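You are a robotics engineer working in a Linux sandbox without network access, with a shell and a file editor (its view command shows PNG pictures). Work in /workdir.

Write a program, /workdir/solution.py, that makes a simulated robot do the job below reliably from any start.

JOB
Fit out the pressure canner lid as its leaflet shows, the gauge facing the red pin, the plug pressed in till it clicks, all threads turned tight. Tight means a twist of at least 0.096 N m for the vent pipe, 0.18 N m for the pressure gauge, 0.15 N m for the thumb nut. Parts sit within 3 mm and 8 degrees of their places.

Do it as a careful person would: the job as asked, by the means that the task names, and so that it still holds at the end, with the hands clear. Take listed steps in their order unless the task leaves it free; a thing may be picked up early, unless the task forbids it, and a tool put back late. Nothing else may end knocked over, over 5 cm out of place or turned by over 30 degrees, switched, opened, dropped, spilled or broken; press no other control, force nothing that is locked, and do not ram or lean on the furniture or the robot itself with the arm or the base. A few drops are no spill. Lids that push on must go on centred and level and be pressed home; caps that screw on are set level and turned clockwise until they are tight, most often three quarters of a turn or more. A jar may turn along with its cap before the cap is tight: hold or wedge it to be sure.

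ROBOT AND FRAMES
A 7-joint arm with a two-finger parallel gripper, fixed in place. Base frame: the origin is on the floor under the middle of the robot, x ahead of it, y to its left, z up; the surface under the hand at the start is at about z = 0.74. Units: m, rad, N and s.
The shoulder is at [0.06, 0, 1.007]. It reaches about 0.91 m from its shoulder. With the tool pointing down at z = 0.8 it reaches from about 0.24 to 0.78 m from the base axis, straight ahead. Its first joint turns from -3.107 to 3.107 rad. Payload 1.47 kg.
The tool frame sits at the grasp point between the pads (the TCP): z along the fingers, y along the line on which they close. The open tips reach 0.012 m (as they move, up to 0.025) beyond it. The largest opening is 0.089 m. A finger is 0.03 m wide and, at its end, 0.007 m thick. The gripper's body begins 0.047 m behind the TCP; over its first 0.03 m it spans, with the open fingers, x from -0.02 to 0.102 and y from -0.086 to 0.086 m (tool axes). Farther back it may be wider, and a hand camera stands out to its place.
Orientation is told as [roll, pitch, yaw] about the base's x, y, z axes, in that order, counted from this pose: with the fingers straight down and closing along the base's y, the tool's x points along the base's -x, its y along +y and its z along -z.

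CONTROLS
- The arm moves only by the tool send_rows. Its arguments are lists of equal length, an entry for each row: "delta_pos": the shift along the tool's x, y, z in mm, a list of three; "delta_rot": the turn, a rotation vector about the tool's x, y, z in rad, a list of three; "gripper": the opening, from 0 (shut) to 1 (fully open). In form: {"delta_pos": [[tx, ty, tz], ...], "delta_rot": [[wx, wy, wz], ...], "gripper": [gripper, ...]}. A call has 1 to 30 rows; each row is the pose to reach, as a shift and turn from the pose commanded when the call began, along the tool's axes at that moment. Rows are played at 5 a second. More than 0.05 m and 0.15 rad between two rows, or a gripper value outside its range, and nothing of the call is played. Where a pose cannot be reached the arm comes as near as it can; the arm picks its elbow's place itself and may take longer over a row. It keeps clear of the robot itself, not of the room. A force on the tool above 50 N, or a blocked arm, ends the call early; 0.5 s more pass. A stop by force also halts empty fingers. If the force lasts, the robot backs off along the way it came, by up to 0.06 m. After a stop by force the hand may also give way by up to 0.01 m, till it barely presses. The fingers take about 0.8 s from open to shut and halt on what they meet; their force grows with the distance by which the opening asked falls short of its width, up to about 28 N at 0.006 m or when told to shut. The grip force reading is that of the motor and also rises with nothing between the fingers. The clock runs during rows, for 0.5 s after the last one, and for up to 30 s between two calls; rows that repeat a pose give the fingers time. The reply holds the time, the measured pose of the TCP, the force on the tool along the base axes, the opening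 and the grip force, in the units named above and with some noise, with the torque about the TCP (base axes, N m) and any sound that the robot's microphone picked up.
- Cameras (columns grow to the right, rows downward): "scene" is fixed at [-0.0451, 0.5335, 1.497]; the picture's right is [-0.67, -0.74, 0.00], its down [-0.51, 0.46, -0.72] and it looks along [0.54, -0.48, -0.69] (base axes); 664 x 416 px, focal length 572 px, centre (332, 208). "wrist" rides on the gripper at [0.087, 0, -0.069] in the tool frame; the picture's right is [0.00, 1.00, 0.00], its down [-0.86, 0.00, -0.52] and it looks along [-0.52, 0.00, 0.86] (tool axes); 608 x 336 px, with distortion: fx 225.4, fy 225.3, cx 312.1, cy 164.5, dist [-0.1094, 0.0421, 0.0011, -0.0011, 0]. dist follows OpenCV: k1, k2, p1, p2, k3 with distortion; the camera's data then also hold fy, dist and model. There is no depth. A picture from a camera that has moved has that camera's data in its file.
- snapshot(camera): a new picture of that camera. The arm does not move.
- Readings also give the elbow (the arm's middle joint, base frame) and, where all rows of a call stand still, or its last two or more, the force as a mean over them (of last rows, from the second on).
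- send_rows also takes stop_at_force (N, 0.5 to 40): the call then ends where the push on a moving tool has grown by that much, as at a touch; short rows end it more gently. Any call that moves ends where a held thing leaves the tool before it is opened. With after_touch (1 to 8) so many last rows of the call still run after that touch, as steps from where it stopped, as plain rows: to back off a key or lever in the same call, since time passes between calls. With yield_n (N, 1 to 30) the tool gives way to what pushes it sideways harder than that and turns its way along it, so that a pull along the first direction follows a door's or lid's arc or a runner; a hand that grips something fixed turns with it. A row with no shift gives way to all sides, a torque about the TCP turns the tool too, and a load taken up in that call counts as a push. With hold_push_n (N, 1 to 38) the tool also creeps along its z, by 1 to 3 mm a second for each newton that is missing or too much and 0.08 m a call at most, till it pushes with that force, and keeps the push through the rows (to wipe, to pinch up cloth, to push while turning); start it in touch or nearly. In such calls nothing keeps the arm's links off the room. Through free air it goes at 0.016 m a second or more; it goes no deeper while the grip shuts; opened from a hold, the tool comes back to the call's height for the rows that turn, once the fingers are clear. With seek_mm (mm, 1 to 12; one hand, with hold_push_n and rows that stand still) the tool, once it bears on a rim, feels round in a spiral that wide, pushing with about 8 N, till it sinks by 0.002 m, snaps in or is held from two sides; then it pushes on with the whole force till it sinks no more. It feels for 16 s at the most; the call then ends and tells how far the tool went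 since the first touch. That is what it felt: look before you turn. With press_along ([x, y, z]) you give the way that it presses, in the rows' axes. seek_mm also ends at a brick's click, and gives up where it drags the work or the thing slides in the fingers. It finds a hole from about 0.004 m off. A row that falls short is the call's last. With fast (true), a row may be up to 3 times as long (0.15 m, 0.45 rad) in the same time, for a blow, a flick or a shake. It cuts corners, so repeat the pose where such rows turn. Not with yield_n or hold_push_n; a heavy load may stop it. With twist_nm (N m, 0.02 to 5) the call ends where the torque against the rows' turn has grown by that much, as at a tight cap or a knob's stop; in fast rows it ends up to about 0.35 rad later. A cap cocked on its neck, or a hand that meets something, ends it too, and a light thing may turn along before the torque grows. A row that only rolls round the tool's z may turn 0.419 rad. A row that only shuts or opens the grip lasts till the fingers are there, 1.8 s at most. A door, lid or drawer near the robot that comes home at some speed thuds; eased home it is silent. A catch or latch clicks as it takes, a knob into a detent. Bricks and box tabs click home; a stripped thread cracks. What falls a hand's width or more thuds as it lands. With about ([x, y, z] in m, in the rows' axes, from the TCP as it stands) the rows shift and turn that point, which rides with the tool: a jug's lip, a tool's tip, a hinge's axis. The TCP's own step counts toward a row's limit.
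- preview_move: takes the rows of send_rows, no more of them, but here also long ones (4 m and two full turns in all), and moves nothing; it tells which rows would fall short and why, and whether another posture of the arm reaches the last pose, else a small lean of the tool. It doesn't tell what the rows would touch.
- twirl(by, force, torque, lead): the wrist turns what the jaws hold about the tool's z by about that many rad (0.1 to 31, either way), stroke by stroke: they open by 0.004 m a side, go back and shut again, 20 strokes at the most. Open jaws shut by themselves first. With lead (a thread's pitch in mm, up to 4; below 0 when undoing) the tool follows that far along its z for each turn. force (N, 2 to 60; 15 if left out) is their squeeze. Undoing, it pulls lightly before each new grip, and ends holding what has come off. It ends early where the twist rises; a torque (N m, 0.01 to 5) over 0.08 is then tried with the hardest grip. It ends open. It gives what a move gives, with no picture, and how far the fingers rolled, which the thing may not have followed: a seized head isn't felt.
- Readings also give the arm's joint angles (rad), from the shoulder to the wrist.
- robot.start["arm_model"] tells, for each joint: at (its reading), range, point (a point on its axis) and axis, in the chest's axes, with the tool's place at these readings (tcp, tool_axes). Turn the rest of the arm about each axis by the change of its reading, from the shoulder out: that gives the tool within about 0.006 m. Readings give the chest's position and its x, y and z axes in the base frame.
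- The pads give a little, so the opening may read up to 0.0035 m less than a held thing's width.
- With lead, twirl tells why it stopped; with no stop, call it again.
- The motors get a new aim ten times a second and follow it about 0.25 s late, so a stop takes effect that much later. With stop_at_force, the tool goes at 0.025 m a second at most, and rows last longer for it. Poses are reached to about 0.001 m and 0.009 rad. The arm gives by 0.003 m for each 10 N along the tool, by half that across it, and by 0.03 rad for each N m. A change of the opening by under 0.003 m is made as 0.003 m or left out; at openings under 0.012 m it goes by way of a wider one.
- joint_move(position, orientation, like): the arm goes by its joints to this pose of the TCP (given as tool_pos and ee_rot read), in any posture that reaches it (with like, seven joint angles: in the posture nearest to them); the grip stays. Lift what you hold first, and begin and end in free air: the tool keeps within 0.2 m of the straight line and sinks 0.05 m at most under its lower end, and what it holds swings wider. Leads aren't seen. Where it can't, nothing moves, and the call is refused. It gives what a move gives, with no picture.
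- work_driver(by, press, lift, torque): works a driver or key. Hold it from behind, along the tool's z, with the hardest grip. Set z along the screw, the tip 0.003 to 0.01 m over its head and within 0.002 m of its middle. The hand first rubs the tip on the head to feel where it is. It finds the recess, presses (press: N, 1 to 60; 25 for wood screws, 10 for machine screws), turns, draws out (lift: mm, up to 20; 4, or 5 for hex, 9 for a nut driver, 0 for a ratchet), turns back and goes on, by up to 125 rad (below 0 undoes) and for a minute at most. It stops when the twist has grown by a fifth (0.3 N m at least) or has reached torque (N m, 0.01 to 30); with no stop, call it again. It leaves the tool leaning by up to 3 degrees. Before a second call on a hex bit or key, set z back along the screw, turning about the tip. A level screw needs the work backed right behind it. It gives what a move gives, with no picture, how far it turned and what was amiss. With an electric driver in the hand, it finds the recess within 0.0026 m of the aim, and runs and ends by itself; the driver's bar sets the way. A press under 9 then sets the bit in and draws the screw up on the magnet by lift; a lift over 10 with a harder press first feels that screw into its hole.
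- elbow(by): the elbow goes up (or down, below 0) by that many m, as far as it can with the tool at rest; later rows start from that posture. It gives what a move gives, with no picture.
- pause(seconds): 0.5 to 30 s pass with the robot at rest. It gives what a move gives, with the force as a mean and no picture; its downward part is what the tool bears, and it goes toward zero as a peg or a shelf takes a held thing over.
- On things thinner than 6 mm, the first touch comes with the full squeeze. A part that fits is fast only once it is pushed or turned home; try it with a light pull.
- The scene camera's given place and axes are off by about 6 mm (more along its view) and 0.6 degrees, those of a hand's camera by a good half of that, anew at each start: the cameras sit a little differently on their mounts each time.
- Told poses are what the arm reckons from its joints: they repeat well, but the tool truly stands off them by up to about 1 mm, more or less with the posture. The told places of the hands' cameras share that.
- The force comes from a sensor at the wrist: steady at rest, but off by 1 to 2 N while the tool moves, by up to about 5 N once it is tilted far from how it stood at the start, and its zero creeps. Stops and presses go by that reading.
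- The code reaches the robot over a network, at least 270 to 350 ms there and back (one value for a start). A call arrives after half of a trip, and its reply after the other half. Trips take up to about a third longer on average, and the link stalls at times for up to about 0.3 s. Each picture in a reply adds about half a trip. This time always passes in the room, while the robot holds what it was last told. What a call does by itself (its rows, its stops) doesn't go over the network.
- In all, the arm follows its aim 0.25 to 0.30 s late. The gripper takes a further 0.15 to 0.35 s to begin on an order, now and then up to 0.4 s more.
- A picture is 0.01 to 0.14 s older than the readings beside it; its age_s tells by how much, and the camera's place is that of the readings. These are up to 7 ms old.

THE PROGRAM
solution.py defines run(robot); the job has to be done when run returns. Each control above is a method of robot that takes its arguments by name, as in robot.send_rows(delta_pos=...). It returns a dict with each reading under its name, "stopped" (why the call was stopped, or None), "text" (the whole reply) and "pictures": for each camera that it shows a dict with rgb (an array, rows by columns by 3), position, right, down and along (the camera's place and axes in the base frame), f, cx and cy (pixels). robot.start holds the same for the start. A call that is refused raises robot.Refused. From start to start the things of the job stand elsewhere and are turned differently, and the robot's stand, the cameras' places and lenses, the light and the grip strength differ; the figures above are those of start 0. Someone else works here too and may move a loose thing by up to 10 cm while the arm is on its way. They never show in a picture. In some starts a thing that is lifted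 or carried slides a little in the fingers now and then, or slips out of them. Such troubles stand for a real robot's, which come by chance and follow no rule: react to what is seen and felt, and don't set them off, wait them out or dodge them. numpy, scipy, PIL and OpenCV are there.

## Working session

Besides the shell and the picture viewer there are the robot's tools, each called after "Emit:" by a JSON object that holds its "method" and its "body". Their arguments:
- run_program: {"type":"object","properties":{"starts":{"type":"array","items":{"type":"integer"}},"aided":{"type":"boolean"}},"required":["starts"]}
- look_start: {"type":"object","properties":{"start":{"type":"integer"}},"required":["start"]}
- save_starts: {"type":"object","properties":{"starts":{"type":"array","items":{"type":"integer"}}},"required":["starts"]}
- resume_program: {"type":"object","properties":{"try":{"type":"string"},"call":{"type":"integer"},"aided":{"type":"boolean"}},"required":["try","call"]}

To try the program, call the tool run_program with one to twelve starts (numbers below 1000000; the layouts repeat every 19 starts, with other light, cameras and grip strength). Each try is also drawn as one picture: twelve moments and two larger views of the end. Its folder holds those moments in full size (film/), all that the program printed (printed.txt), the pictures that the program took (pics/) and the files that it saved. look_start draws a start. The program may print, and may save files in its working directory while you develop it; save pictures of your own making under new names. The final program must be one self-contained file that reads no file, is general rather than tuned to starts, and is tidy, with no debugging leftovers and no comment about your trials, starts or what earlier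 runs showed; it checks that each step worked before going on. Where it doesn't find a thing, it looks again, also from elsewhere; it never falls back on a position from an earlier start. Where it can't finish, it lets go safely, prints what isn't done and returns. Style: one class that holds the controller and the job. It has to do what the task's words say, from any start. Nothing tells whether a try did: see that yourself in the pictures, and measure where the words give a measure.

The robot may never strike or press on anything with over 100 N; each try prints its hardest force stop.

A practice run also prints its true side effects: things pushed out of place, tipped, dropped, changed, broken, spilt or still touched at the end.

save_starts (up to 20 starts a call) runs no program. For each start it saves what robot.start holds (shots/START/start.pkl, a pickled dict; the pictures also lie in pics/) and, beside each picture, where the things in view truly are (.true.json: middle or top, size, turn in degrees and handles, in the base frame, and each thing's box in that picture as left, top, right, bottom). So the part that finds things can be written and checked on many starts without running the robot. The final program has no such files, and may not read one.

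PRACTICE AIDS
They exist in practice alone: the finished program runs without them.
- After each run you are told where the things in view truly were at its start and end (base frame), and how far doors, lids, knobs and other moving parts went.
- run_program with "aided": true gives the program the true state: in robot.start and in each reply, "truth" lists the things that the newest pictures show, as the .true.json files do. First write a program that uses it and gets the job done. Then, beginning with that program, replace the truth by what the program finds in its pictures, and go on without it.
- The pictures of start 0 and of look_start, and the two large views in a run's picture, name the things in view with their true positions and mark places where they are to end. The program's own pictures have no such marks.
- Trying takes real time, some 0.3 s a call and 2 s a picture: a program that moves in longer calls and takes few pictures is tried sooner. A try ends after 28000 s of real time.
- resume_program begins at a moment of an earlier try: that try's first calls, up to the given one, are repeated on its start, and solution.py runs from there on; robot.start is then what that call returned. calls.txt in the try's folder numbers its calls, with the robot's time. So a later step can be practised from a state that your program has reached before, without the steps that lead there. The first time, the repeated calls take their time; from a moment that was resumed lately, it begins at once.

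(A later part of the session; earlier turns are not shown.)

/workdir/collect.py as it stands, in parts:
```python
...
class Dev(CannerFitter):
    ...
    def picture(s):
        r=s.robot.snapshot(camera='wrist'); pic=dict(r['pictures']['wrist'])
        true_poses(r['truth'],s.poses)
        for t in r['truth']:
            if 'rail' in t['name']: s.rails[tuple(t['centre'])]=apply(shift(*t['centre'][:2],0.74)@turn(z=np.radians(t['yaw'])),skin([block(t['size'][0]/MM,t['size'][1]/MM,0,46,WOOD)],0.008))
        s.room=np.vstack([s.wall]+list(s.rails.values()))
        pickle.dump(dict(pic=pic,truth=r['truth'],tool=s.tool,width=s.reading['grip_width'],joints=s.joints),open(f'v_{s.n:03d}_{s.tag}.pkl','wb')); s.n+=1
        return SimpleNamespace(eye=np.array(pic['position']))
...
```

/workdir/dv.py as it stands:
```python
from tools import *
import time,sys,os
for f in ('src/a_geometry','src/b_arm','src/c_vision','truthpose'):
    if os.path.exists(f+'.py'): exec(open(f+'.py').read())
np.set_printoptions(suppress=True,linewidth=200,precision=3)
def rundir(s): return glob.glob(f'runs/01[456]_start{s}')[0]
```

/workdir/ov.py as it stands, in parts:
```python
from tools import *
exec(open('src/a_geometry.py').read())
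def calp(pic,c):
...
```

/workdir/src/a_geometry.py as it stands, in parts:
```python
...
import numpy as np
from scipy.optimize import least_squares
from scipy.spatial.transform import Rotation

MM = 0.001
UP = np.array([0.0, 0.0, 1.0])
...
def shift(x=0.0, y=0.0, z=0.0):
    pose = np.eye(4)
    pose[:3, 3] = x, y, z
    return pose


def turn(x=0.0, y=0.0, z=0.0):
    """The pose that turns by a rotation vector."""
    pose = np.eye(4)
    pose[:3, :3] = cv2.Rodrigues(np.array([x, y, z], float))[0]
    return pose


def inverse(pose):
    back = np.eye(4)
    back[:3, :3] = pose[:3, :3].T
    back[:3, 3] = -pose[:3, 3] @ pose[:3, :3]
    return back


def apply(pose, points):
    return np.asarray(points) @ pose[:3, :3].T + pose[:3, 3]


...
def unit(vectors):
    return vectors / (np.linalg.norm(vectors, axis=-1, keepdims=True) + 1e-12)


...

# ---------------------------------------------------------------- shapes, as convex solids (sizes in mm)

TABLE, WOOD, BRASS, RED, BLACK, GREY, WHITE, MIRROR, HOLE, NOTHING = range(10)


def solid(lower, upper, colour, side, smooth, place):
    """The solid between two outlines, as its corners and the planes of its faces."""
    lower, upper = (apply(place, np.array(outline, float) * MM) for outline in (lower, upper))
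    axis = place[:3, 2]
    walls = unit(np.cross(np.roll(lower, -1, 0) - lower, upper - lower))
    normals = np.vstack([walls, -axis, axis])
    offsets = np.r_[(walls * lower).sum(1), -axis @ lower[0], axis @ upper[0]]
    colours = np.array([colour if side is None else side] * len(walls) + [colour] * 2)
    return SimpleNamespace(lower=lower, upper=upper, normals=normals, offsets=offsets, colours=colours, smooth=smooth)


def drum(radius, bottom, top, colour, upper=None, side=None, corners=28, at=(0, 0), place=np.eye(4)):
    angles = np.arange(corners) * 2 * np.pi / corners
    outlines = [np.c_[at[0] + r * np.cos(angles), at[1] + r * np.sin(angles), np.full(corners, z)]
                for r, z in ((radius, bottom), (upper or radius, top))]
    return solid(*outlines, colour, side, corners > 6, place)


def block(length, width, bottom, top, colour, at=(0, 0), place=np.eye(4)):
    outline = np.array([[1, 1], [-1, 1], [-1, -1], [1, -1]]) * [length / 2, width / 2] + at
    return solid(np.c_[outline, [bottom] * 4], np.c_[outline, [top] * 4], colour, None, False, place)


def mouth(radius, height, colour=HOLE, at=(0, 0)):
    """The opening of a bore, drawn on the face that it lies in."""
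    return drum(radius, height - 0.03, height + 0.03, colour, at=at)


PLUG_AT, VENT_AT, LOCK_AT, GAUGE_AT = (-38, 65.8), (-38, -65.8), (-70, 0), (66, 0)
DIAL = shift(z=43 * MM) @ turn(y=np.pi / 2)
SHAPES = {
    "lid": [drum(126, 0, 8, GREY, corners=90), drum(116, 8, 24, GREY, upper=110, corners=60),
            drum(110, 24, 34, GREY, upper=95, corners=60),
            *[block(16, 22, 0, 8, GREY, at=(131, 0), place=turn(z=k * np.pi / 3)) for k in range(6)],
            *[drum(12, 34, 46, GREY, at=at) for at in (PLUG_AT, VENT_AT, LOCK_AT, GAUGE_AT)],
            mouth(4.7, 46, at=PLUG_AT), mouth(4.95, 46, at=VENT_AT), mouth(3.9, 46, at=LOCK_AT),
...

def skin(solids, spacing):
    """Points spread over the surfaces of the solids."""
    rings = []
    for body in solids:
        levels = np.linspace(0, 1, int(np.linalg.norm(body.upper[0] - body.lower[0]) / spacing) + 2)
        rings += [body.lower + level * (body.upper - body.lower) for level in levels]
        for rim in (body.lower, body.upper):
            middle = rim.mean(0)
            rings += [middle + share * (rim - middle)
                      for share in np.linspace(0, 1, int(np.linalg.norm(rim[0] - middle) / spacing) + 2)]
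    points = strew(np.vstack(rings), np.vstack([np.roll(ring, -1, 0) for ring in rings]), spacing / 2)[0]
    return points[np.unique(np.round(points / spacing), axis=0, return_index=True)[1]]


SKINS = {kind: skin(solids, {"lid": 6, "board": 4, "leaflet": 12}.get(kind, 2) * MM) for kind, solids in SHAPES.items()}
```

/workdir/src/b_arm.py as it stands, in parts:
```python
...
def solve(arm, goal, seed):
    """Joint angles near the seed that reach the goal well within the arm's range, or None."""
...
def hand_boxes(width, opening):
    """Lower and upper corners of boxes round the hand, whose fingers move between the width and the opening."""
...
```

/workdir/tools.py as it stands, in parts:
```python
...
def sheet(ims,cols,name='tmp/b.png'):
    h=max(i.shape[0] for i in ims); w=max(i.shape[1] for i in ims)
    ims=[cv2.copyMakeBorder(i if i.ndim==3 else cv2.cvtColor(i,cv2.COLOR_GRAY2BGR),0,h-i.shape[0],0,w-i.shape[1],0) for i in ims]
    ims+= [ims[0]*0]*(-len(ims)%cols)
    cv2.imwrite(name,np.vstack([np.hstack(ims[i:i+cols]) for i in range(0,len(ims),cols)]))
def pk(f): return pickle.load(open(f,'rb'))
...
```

View /workdir/tmp/b.png

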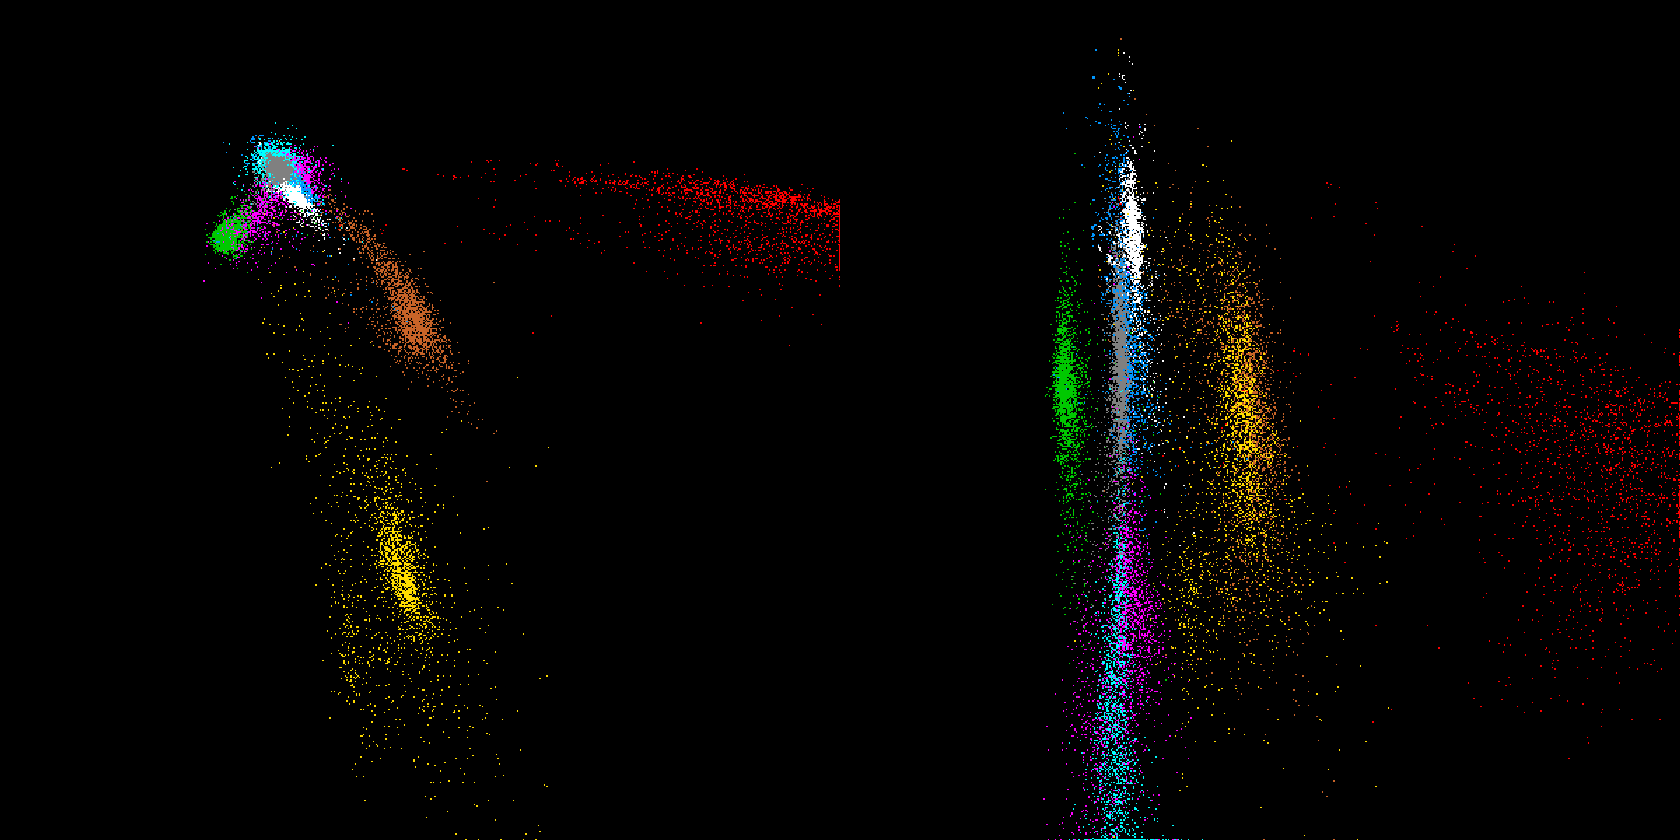

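```bash
cd /workdir && python3 - <<'E'
s=open('src/a_geometry.py').read()
i=s.index('# ---------------------------------------------------------------- shapes')
s=s[:i]+'''# ---------------------------------------------------------------- shapes, as convex solids (sizes in mm)

TABLE, WOOD, BRASS, RED, BLACK, GREY, ANY, STEEL = range(8)


def solid(lower, upper, colour, place):
    """The solid between two outlines, as its corners and the planes of its faces."""
    lower, upper = (apply(place, np.array(rim, float) * MM) for rim in (lower, upper))
    axis = place[:3, 2]
    walls = unit(np.cross(np.roll(lower, -1, 0) - lower, upper - lower))
    offsets = np.r_[(walls * lower).sum(1), -axis @ lower[0], axis @ upper[0]]
    return SimpleNamespace(lower=lower, upper=upper, normals=np.vstack([walls, -axis, axis]), offsets=offsets, colour=colour)


def drum(radius, bottom, top, colour, upper=None, corners=28, at=(0, 0), place=np.eye(4)):
    angles = np.arange(corners) * 2 * np.pi / corners
    rims = [np.c_[at[0] + r * np.cos(angles), at[1] + r * np.sin(angles), np.full(corners, z)]
            for r, z in ((radius, bottom), (upper or radius, top))]
    return solid(*rims, colour, place)


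def block(length, width, bottom, top, colour, at=(0, 0), place=np.eye(4)):
    rim = np.array([[1, 1], [-1, 1], [-1, -1], [1, -1]]) * [length / 2, width / 2] + at
    return solid(np.c_[rim, [bottom] * 4], np.c_[rim, [top] * 4], colour, place)


def mouth(radius, height, colour=BLACK, at=(0, 0)):
    """The opening of a bore, drawn on the face that it lies in."""
    return drum(radius, height - 0.03, height + 0.03, colour, at=at)


PLUG_AT, VENT_AT, LOCK_AT, GAUGE_AT = (-38, 65.8), (-38, -65.8), (-70, 0), (66, 0)
DIAL = shift(z=43 * MM) @ turn(y=np.pi / 2)
SHAPES = {
    "lid": [drum(126, 0, 8, GREY, corners=48), drum(116, 8, 24, GREY, upper=110, corners=48),
            drum(110, 24, 34, GREY, upper=95, corners=48),
            *[block(16, 22, 0, 8, GREY, at=(131, 0), place=turn(z=k * np.pi / 3)) for k in range(6)],
            *[drum(12, 34, 45.5, GREY, corners=16, at=at) for at in (PLUG_AT, VENT_AT, LOCK_AT, GAUGE_AT)],
            mouth(4.85, 45.5, at=PLUG_AT), mouth(5.1, 45.5, at=VENT_AT), mouth(4, 45.5, at=LOCK_AT),
            drum(4.7, 45.5, 55, BRASS, at=GAUGE_AT), drum(3, 34, 72, GREY, corners=12)],
    "leaflet": [block(2, 420, 0, 321, GREY, place=turn(y=0.465))],
    "board": [block(230, 56, 0, 18, WOOD), drum(4.6, 18, 27, WOOD, corners=12, at=(80, 0))],
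    "rest": [block(44, 44, 0, 5, WOOD), block(42, 10, 5, 15, WOOD)],
    "handle": [block(22, 28, 0, 18, BLACK), block(22, 76, 18, 32, BLACK)],
    "nut": [drum(12, 0, 10, BRASS), drum(12, 10, 13, BRASS, upper=9.3)],
    "plug": [drum(4.2, 0, 9, BLACK), drum(10, 9, 17.5, BLACK), drum(10, 17.5, 19, BLACK, upper=8.5)],
    "pin": [drum(3.3, 0, 11, STEEL), drum(7.5, 11, 21, RED), drum(7.5, 21, 22, RED, upper=6.5)],
    "vent pipe": [drum(4.5, 0, 6, BRASS), drum(11, 6, 17, BRASS, corners=6), drum(3.5, 17, 42, BRASS)],
    "regulator": [drum(17, 0, 5, STEEL), drum(8.7, 5, 26, STEEL), drum(9, 26, 38, BLACK), drum(9, 38, 40, BLACK, upper=7.5)],
    "ring": [drum(19, 0, 9, STEEL), mouth(10, 9, ANY), mouth(10, 0, ANY)],
    "washer": [drum(12, 0, 3, GREY), mouth(5.2, 3, ANY), mouth(5.2, 0, ANY)],
    "gauge": [drum(11, 0, 12, BRASS, corners=6), drum(5, 12, 18, BRASS),
              drum(26, -8.5, 10, STEEL, corners=40, place=DIAL), drum(24.5, -10, -8.5, STEEL, upper=26, corners=40, place=DIAL)],
}


def kind_of(name):
    return "ring" if name.endswith("ring") else name


def cast(solids, eye, targets, up=UP):
    """For the rays from the eye through the targets: how far they get (1 at the target), and the colour met.

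    Polished steel looks grey where it mirrors the ceiling, and can have any colour elsewhere.
    """
    rays = targets - eye
    depth, colour = np.full(len(rays), np.inf), np.full(len(rays), ANY)
    for body in solids:
        slope = rays @ body.normals.T
        slope[np.abs(slope) < 1e-12] = 1e-12
        reach = (body.offsets - body.normals @ eye) / slope
        entries = np.where(slope < 0, reach, -np.inf)
        entry = entries.max(1)
        hit = (entry < np.where(slope > 0, reach, np.inf).min(1)) & (entry > 0) & (entry < depth)
        depth[hit], colour[hit] = entry[hit], body.colour
        if body.colour == STEEL:
            incoming, normals = unit(rays[hit]), body.normals[entries[hit].argmax(1)]
            mirrored = incoming - 2 * (incoming * normals).sum(1, keepdims=True) * normals
            colour[hit] = np.where(mirrored @ up > 0.1, GREY, ANY)
    return depth, colour


def strew(starts, ends, spacing):
    """Points along line segments, with each one's direction."""
    counts = np.maximum(1, np.round(np.linalg.norm(ends - starts, axis=1) / spacing)).astype(int)
    which = np.repeat(np.arange(len(counts)), counts)
    share = (np.arange(len(which)) - (np.cumsum(counts) - counts)[which] + 0.5) / counts[which]
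    return starts[which] + share[:, None] * (ends - starts)[which], unit(ends - starts)[which]


def outline(solids, pose, eye, spacing):
    """The edges seen from the eye: points, directions across them, and the colours behind and ahead."""
    eye, starts, ends = apply(inverse(pose), eye), [], []
    for body in solids:
        facing = body.normals[:-2] @ eye > body.offsets[:-2]
        seams = facing != np.roll(facing, 1)
        starts += [body.lower, body.upper, body.lower[seams]]
        ends += [np.roll(body.lower, -1, 0), np.roll(body.upper, -1, 0), body.upper[seams]]
    points, along = strew(np.vstack(starts), np.vstack(ends), spacing)
    seen = cast(solids, eye, points)[0] > 1 - 0.2 * MM / np.linalg.norm(points - eye, axis=1)
    points, across = points[seen], unit(np.cross(along[seen], points[seen] - eye))
    behind, ahead = (cast(solids, eye, points + side * 0.1 * MM * across, pose[2, :3])[1] for side in (-1, 1))
    return apply(pose, points), across @ pose[:3, :3].T, behind, ahead


'''+s[s.index('def skin('):]
s=s.replace('from scipy.optimize import least_squares\n','')
open('src/a_geometry.py','w').write(s)
E
sed -i 's/^import time,sys,os/import time,sys,os\nfrom scipy.optimize import least_squares/' dv.py
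cat > src/c_vision.py <<'E'


# ---------------------------------------------------------------- pictures

# For TABLE ... GREY: the usual log(red / green), log(blue / green) and log brightness against the table, and their spread.
TONES = np.array([[-0.11, -0.16, -0.1], [0.25, -0.33, 0], [0.22, -0.95, -0.1], [0.9, -0.1, -0.2], [0, -0.03, -0.9], [0.01, -0.02, 0.25]], np.float32)
SPREADS = np.array([[0.025, 0.03, 0.4], [0.06, 0.11, 0.5], [0.11, 0.22, 0.5], [0.22, 0.1, 0.5], [0.045, 0.06, 0.33], [0.03, 0.035, 0.38]], np.float32)


def tones_of(rgb):
    logs = np.log(cv2.GaussianBlur(rgb.astype(np.float32), (0, 0), 0.9) + 10)
    return np.dstack([logs[..., 0] - logs[..., 1], logs[..., 2] - logs[..., 1], logs.mean(2)])


def colour_cast(rgb):
    """How far the camera shifts the tint of the table, which is the least red of the large things in view."""
    tints = tones_of(rgb)[::2, ::2, :2].reshape(-1, 2)
    middle = np.median(tints[tints[:, 0] < np.percentile(tints[:, 0], 8)], axis=0)
    for _ in range(6):
        middle = np.median(tints[np.linalg.norm(tints - middle, axis=1) < 0.06], axis=0)
    return middle - TONES[TABLE, :2]


def read_view(picture, tint, mount=np.eye(4), hand=()):
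    """A picture with its camera, and with each pixel's share of each colour."""
    tones = tones_of(picture["rgb"])
    tones[..., :2] -= tint
    table = (np.linalg.norm(tones[..., :2] - TONES[TABLE, :2], axis=2) < 0.05).astype(np.float32) + 1e-3
    tones[..., 2] -= cv2.blur(table * tones[..., 2], (121, 121)) / cv2.blur(table, (121, 121))
    odds = np.dstack([(1 + (((tones - tone) / spread) ** 2).sum(2) / 5) ** -4 / spread.prod() for tone, spread in zip(TONES, SPREADS)])
    told = shift(*picture["position"])
    told[:3, :3] = np.transpose([picture["right"], picture["down"], picture["along"]])
    return SimpleNamespace(told=told, camera=told @ mount, hand=hand, shares=odds / odds.sum(2, keepdims=True),
                           rgb=cv2.GaussianBlur(picture["rgb"].astype(np.float32), (0, 0), 0.6),
                           focal=np.array([picture["f"], picture.get("fy", picture["f"])]),
                           centre=np.array([picture["cx"], picture["cy"]]), lens=picture.get("dist", [0] * 5))


def project(view, points):
    """The pixels at which points appear, and which of them are in the picture."""
    local = apply(inverse(view.camera), points)
    depth = np.maximum(local[..., 2], 1e-3)
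    x, y = local[..., 0] / depth, local[..., 1] / depth
    (k1, k2, p1, p2, k3), square = view.lens, x * x + y * y
    bend = 1 + square * (k1 + square * (k2 + square * k3))
    pixels = np.stack([x * bend + 2 * p1 * x * y + p2 * (square + 2 * x * x),
                       y * bend + 2 * p2 * x * y + p1 * (square + 2 * y * y)], -1) * view.focal + view.centre
    inside = (square < 4) & np.all((pixels > 1) & (pixels < np.array(view.rgb.shape[1::-1]) - 2), axis=-1)
    return pixels.astype(np.float32), inside


def sample(image, pixels):
    return cv2.remap(image, pixels, None, cv2.INTER_LINEAR)


def find_edges(view, kind, pose, reach, blockers=(), creases=False):
    """Looks across each edge of a shape for that edge in the picture, up to so many pixels away."""
    eye = view.camera[:3, 3]
    points, across, behind, ahead = outline(SHAPES[kind], pose, eye, (5 if kind in ("lid", "board") else 1.5) * MM)
    keep = project(view, points)[1] & ((behind != ahead) | creases & (behind != ANY))
    keep[keep] = cast([*view.hand, *blockers], eye, points[keep])[0] > 0.99
    if not keep.any():
        return None
    points, across, behind, ahead = points[keep], across[keep], behind[keep], ahead[keep]
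    pixel = np.linalg.norm(points - eye, axis=1) / view.focal[0]
    steps = np.arange(-2 * reach - 4, 2 * reach + 5) / 2
    pixels = project(view, points[:, None] + steps[:, None] * (pixel[:, None] * across)[:, None])[0]
    rgb, shares, rows = sample(view.rgb, pixels), sample(view.shares, pixels), np.arange(len(points))
    slope = np.linalg.norm(rgb[:, 2:] - rgb[:, :-2], axis=2) / (rgb[:, 4:-4].mean((1, 2))[:, None] + 20)

    def agreement(colour, other, span):
        own, foreign = (shares[rows, span, np.minimum(c, GREY)] for c in (colour, other))
        return np.where((colour == ANY)[:, None], 1 - 0.8 * foreign, 0.1 + 0.9 * own)

    likely = agreement(behind, ahead, slice(0, -8)) * agreement(ahead, behind, slice(8, None))
    left, middle, right = slope[:, 2:-4], slope[:, 3:-3], slope[:, 4:-2]
    strength = likely * middle / (middle + 0.08) * (middle >= np.maximum(left, right))
    best = (strength * np.exp(-0.5 * (steps[4:-4] / reach) ** 2)).argmax(1)
    left, middle, right = left[rows, best], middle[rows, best], right[rows, best]
    miss = steps[4 + best] + np.clip(0.25 * (right - left) / np.maximum(2 * middle - left - right, 1e-6), -0.25, 0.25)
    return SimpleNamespace(points=points, across=across, pixel=pixel, miss=miss, strength=strength[rows, best],
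                           colours=np.minimum(behind, ahead))


def pull(edges, centre):
    """By how many pixels a shift, and a turn about the centre, move each edge across itself."""
    return np.hstack([edges.across, np.cross(edges.points - centre, edges.across)]) / edges.pixel[:, None]


def best_step(slopes, found, reach, leeway):
    """The robust least-squares step that brings edges to where they were found."""
    miss, strength = (np.concatenate([getattr(edges, key) for edges in found]) for key in ("miss", "strength"))
    step = np.zeros(len(leeway))
    for scale in (reach, reach / 2, reach / 4, reach / 4):
        weights = strength ** 2 / (1 + ((miss - slopes @ step) / (scale + 0.1)) ** 2)
        step = np.linalg.solve(slopes.T * weights @ slopes + np.diag(leeway ** -2.0), slopes.T * weights @ miss)
    return step


def nudged(pose, step, centre):
    return shift(*centre + step[:3]) @ turn(*step[3:]) @ shift(*-centre) @ pose


FLAT, FREE = np.eye(6)[[0, 1, 5]], np.eye(6)


def fit(views, kind, pose, freedom, reaches=(5, 4, 3, 2, 2), **options):
    """Moves a shape onto its edges in the views; returns its pose and how well its edges are then matched (0 to 1)."""
    leeway = np.abs(freedom) @ ([3 * MM] * 3 + [0.1] * 3)
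    for reach in reaches:
        centre = apply(pose, MIDDLES[kind])
        found = [edges for edges in (find_edges(view, kind, pose, reach, **options) for view in views) if edges]
        if not found:
            return pose, 0.0
        slopes = np.vstack([pull(edges, centre) for edges in found]) @ freedom.T
        step = best_step(slopes, found, reach, leeway)
        pose = nudged(pose, step @ freedom, centre)
    miss, strength = (np.concatenate([getattr(edges, key) for edges in found]) for key in ("miss", "strength"))
    return pose, float(np.mean(strength * np.exp(-0.5 * ((miss - slopes @ step) / 0.8) ** 2)))


def calibrate(views, lid, reaches=(8, 6, 4, 3, 2, 2)):
    """Finds how the camera truly sits on the hand, as that which makes all views of the lid agree."""
    mount = np.eye(4)
    for reach in reaches:
        found, slopes = [], []
        for view in views:
            edges = find_edges(view, "lid", lid, reach)
            if edges:
                axes = np.kron(np.eye(2), view.camera[:3, :3])
                found.append(edges)
                slopes.append(np.hstack([pull(edges, lid[:3, 3]) @ FLAT.T, -pull(edges, view.camera[:3, 3]) @ axes]))
        step = best_step(np.vstack(slopes), found, reach, np.array([5 * MM, 5 * MM, 0.1] + [2 * MM] * 3 + [0.005] * 3))
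        lid, mount = nudged(lid, step[:3] @ FLAT, lid[:3, 3]), mount @ shift(*step[3:6]) @ turn(*step[6:])
        for view in views:
            view.camera = view.told @ mount
    return mount, lid
E
cat >> src/a_geometry.py <<'E'
MIDDLES = {kind: (points.min(0) + points.max(0)) / 2 for kind, points in SKINS.items()}
E
cat >> src/b_arm.py <<'E'


def finger_solids(tool, width):
    """What the hand hides from its own camera."""
    return [block(*(high - low)[:2], low[2], high[2], BLACK, at=(low + high)[:2] / 2, place=tool)
            for low, high in hand_boxes(width, width)[:6] / MM]
E
cat >> dv.py <<'E'
def getview(f,tint,mount=np.eye(4)):
    v=pk(f) if isinstance(f,str) else f
    w=read_view(v['pic'],tint,mount,finger_solids(v['tool'],v['width'])); w.raw=v; return w
def files(s,pat='*'): return [f for f in sorted(glob.glob(rundir(s)+f'/v_???_{pat}.pkl')) if 'wall' not in f and not f.endswith('first.pkl')]
def tint_of(s): return colour_cast(pk(files(s,'lid')[0])['pic']['rgb'])
def mount_of(c): return shift(*c[3:6]/1000)@turn(*c[:3]/100)
def show(view,items,c,half=0.03,n=330,gain=1.2,creases=False):
    c=np.array(c,float); eye=view.camera[:3,3]; a=unit(c-eye); r=unit(np.cross(a,UP)); d=np.cross(a,r); D=np.linalg.norm(c-eye)
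    g=(np.arange(n)-(n-1)/2)/n*2*half
    im=cv2.remap(np.ascontiguousarray(view.raw['pic']['rgb'][...,::-1]),project(view,c+g[None,:,None]*r+g[:,None,None]*d)[0],None,cv2.INTER_CUBIC)
    im=(255*(im/255.)**(1/gain)).astype(np.uint8)
    for kind,pose in items:
        P,A,b,h=outline(SHAPES[kind],pose,eye,half/14); Q=P[(b!=h)|creases]-eye; Q=Q*D/(Q@a)[:,None]
        for x,y in zip(Q@r/2/half*n+(n-1)/2,Q@d/2/half*n+(n-1)/2): cv2.circle(im,(int(x*16),int(y*16)),14,(255,0,255),-1,cv2.LINE_AA,4)
    return im
E
python3 - <<'E'
from dv import *
cals=pk('tmp/cals.pkl')
for s in (101,108,104): print([colour_cast(pk(f)['pic']['rgb']).round(3).tolist() for f in files(s)[:12]])
ims=[]
for s,i in ((101,0),(110,1),(114,5),(104,8)):
    t=time.time(); v=getview(files(s)[i],tint_of(s),mount_of(cals[s][0])); print(time.time()-t)
    ims.append(show(v,[('lid',cals[s][1])],apply(cals[s][1],[0,0,0.02]),0.16,800,creases=True))
sheet(ims,2)
E
```

```text
[[0.0020000000949949026, -0.04100000113248825], [0.0020000000949949026, -0.03400000184774399], [-0.003000000026077032, -0.039000000804662704], [0.0020000000949949026, -0.03700000047683716], [0.003000000026077032, -0.03500000014901161], [0.012000000104308128, -0.035999998450279236], [-0.0010000000474974513, -0.03999999910593033], [-0.003000000026077032, -0.03999999910593033], [0.004999999888241291, -0.027000000700354576], [0.0010000000474974513, -0.032999999821186066], [0.008999999612569809, -0.02199999988079071], [-0.0010000000474974513, -0.04399999976158142]]
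[[0.12300000339746475, -0.07100000232458115], [0.11699999868869781, -0.07599999755620956], [0.11800000071525574, -0.06400000303983688], [0.12300000339746475, -0.05999999865889549], [0.12800000607967377, -0.06800000369548798], [0.12399999797344208, -0.07500000298023224], [0.1289999932050705, -0.0729999989271164], [0.11100000143051147, -0.06400000303983688], [0.10899999737739563, -0.06800000369548798], [0.1120000034570694, -0.07000000029802322], [0.10999999940395355, -0.06700000166893005], [0.11999999731779099, -0.05400000140070915]]
[[-0.03400000184774399, 0.024000000208616257], [-0.03999999910593033, 0.014000000432133675], [-0.03700000047683716, 0.02199999988079071], [-0.04399999976158142, 0.014999999664723873], [-0.02800000086426735, 0.02199999988079071], [-0.03799999877810478, 0.008999999612569809], [-0.03500000014901161, 0.014999999664723873], [-0.02800000086426735, 0.035999998450279236], [-0.02800000086426735, 0.04399999976158142], [-0.03200000151991844, 0.024000000208616257], [-0.03400000184774399, 0.032999999821186066], [-0.03700000047683716, 0.032999999821186066]]
0.09130620956420898
0.0738832950592041
0.06618738174438477
0.06150388717651367
```

View /workdir/tmp/b.png

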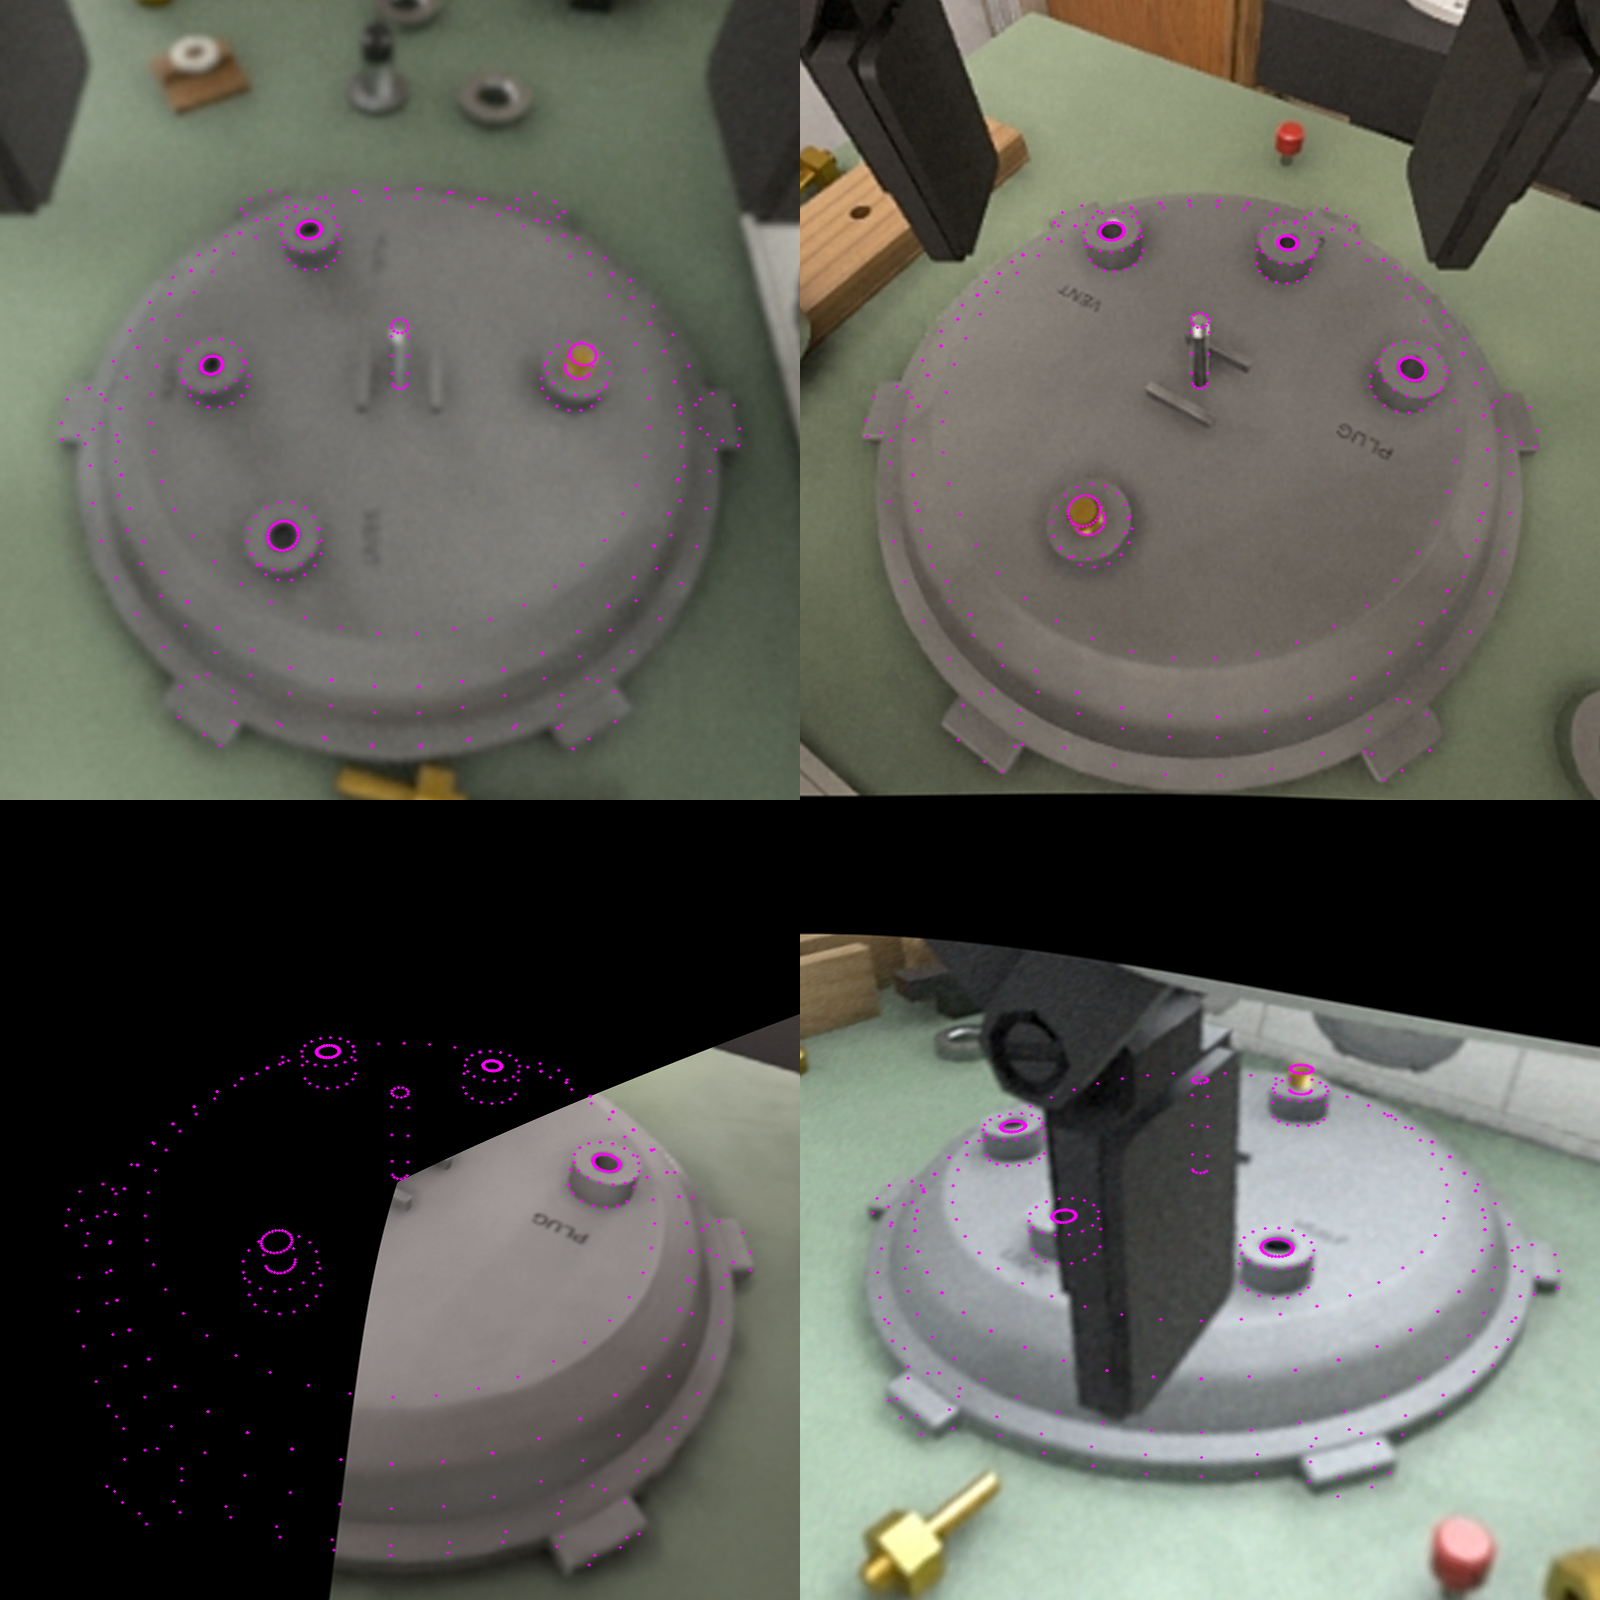

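```bash
cd /workdir && ls -la . src tmp | head -100
```

```text
.:
total 120
drwxr-xr-x  8 agent agent  4096 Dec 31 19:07 .
drwxr-xr-x 22 root  root   4096 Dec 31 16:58 ..
-rw-r--r--  1 agent agent  2348 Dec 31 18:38 ba.py
-rw-r--r--  1 agent agent  2716 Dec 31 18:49 body.py
-rw-r--r--  1 agent agent  2164 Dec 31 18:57 collect.py
-rw-r--r--  1 agent agent  1478 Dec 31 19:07 dv.py
-rw-r--r--  1 agent agent  8012 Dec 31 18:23 lib0.py
-rw-r--r--  1 agent agent   818 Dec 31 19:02 moved.py
-rw-r--r--  1 agent agent   796 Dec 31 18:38 ov.py
drwxr-xr-x  2 agent agent  4096 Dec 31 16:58 pics
drwxr-xr-x 34 agent agent  4096 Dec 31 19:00 runs
drwxr-xr-x 21 agent agent  4096 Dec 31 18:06 shots
-rw-r--r--  1 agent agent 21792 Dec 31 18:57 solution.py
drwxr-xr-x  2 agent agent  4096 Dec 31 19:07 src
drwxr-xr-x  3 agent agent  4096 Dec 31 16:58 start0
-rw-r--r--  1 agent agent  1155 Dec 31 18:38 t1.py
-rw-r--r--  1 agent agent   655 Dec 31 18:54 t2.py
-rw-r--r--  1 agent agent  2283 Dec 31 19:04 t3.py
-rw-r--r--  1 agent agent  2223 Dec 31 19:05 t4.py
-rw-r--r--  1 agent agent  1042 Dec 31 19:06 t5.py
drwxr-xr-x  2 agent agent  4096 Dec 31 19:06 tmp
-rw-r--r--  1 agent agent  2165 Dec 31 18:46 tools.py
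-rw-r--r--  1 agent agent  1363 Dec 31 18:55 truthpose.py

src:
total 44
drwxr-xr-x 2 agent agent 4096 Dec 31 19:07 .
drwxr-xr-x 8 agent agent 4096 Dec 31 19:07 ..
-rw-r--r-- 1 agent agent 8395 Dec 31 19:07 a_geometry.py
-rw-r--r-- 1 agent agent 4894 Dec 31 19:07 b_arm.py
-rw-r--r-- 1 agent agent 7676 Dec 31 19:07 c_vision.py
-rw-r--r-- 1 agent agent 5310 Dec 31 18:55 d_motion.py

tmp:
total 21520
drwxr-xr-x 2 agent agent    4096 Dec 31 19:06 .
drwxr-xr-x 8 agent agent    4096 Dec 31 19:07 ..
-rw-r--r-- 1 agent agent 1622773 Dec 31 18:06 a.png
-rw-r--r-- 1 agent agent   24624 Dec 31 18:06 all.txt
-rw-r--r-- 1 agent agent 1919228 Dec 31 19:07 b.png
-rw-r--r-- 1 agent agent 2114747 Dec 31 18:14 c.png
-rw-r--r-- 1 agent agent     320 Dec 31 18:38 cal0.npy
-rw-r--r-- 1 agent agent    4720 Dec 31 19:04 cals.pkl
-rw-r--r-- 1 agent agent 9792896 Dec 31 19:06 colours.npy
-rw-r--r-- 1 agent agent 6528640 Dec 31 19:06 feat.npy
```

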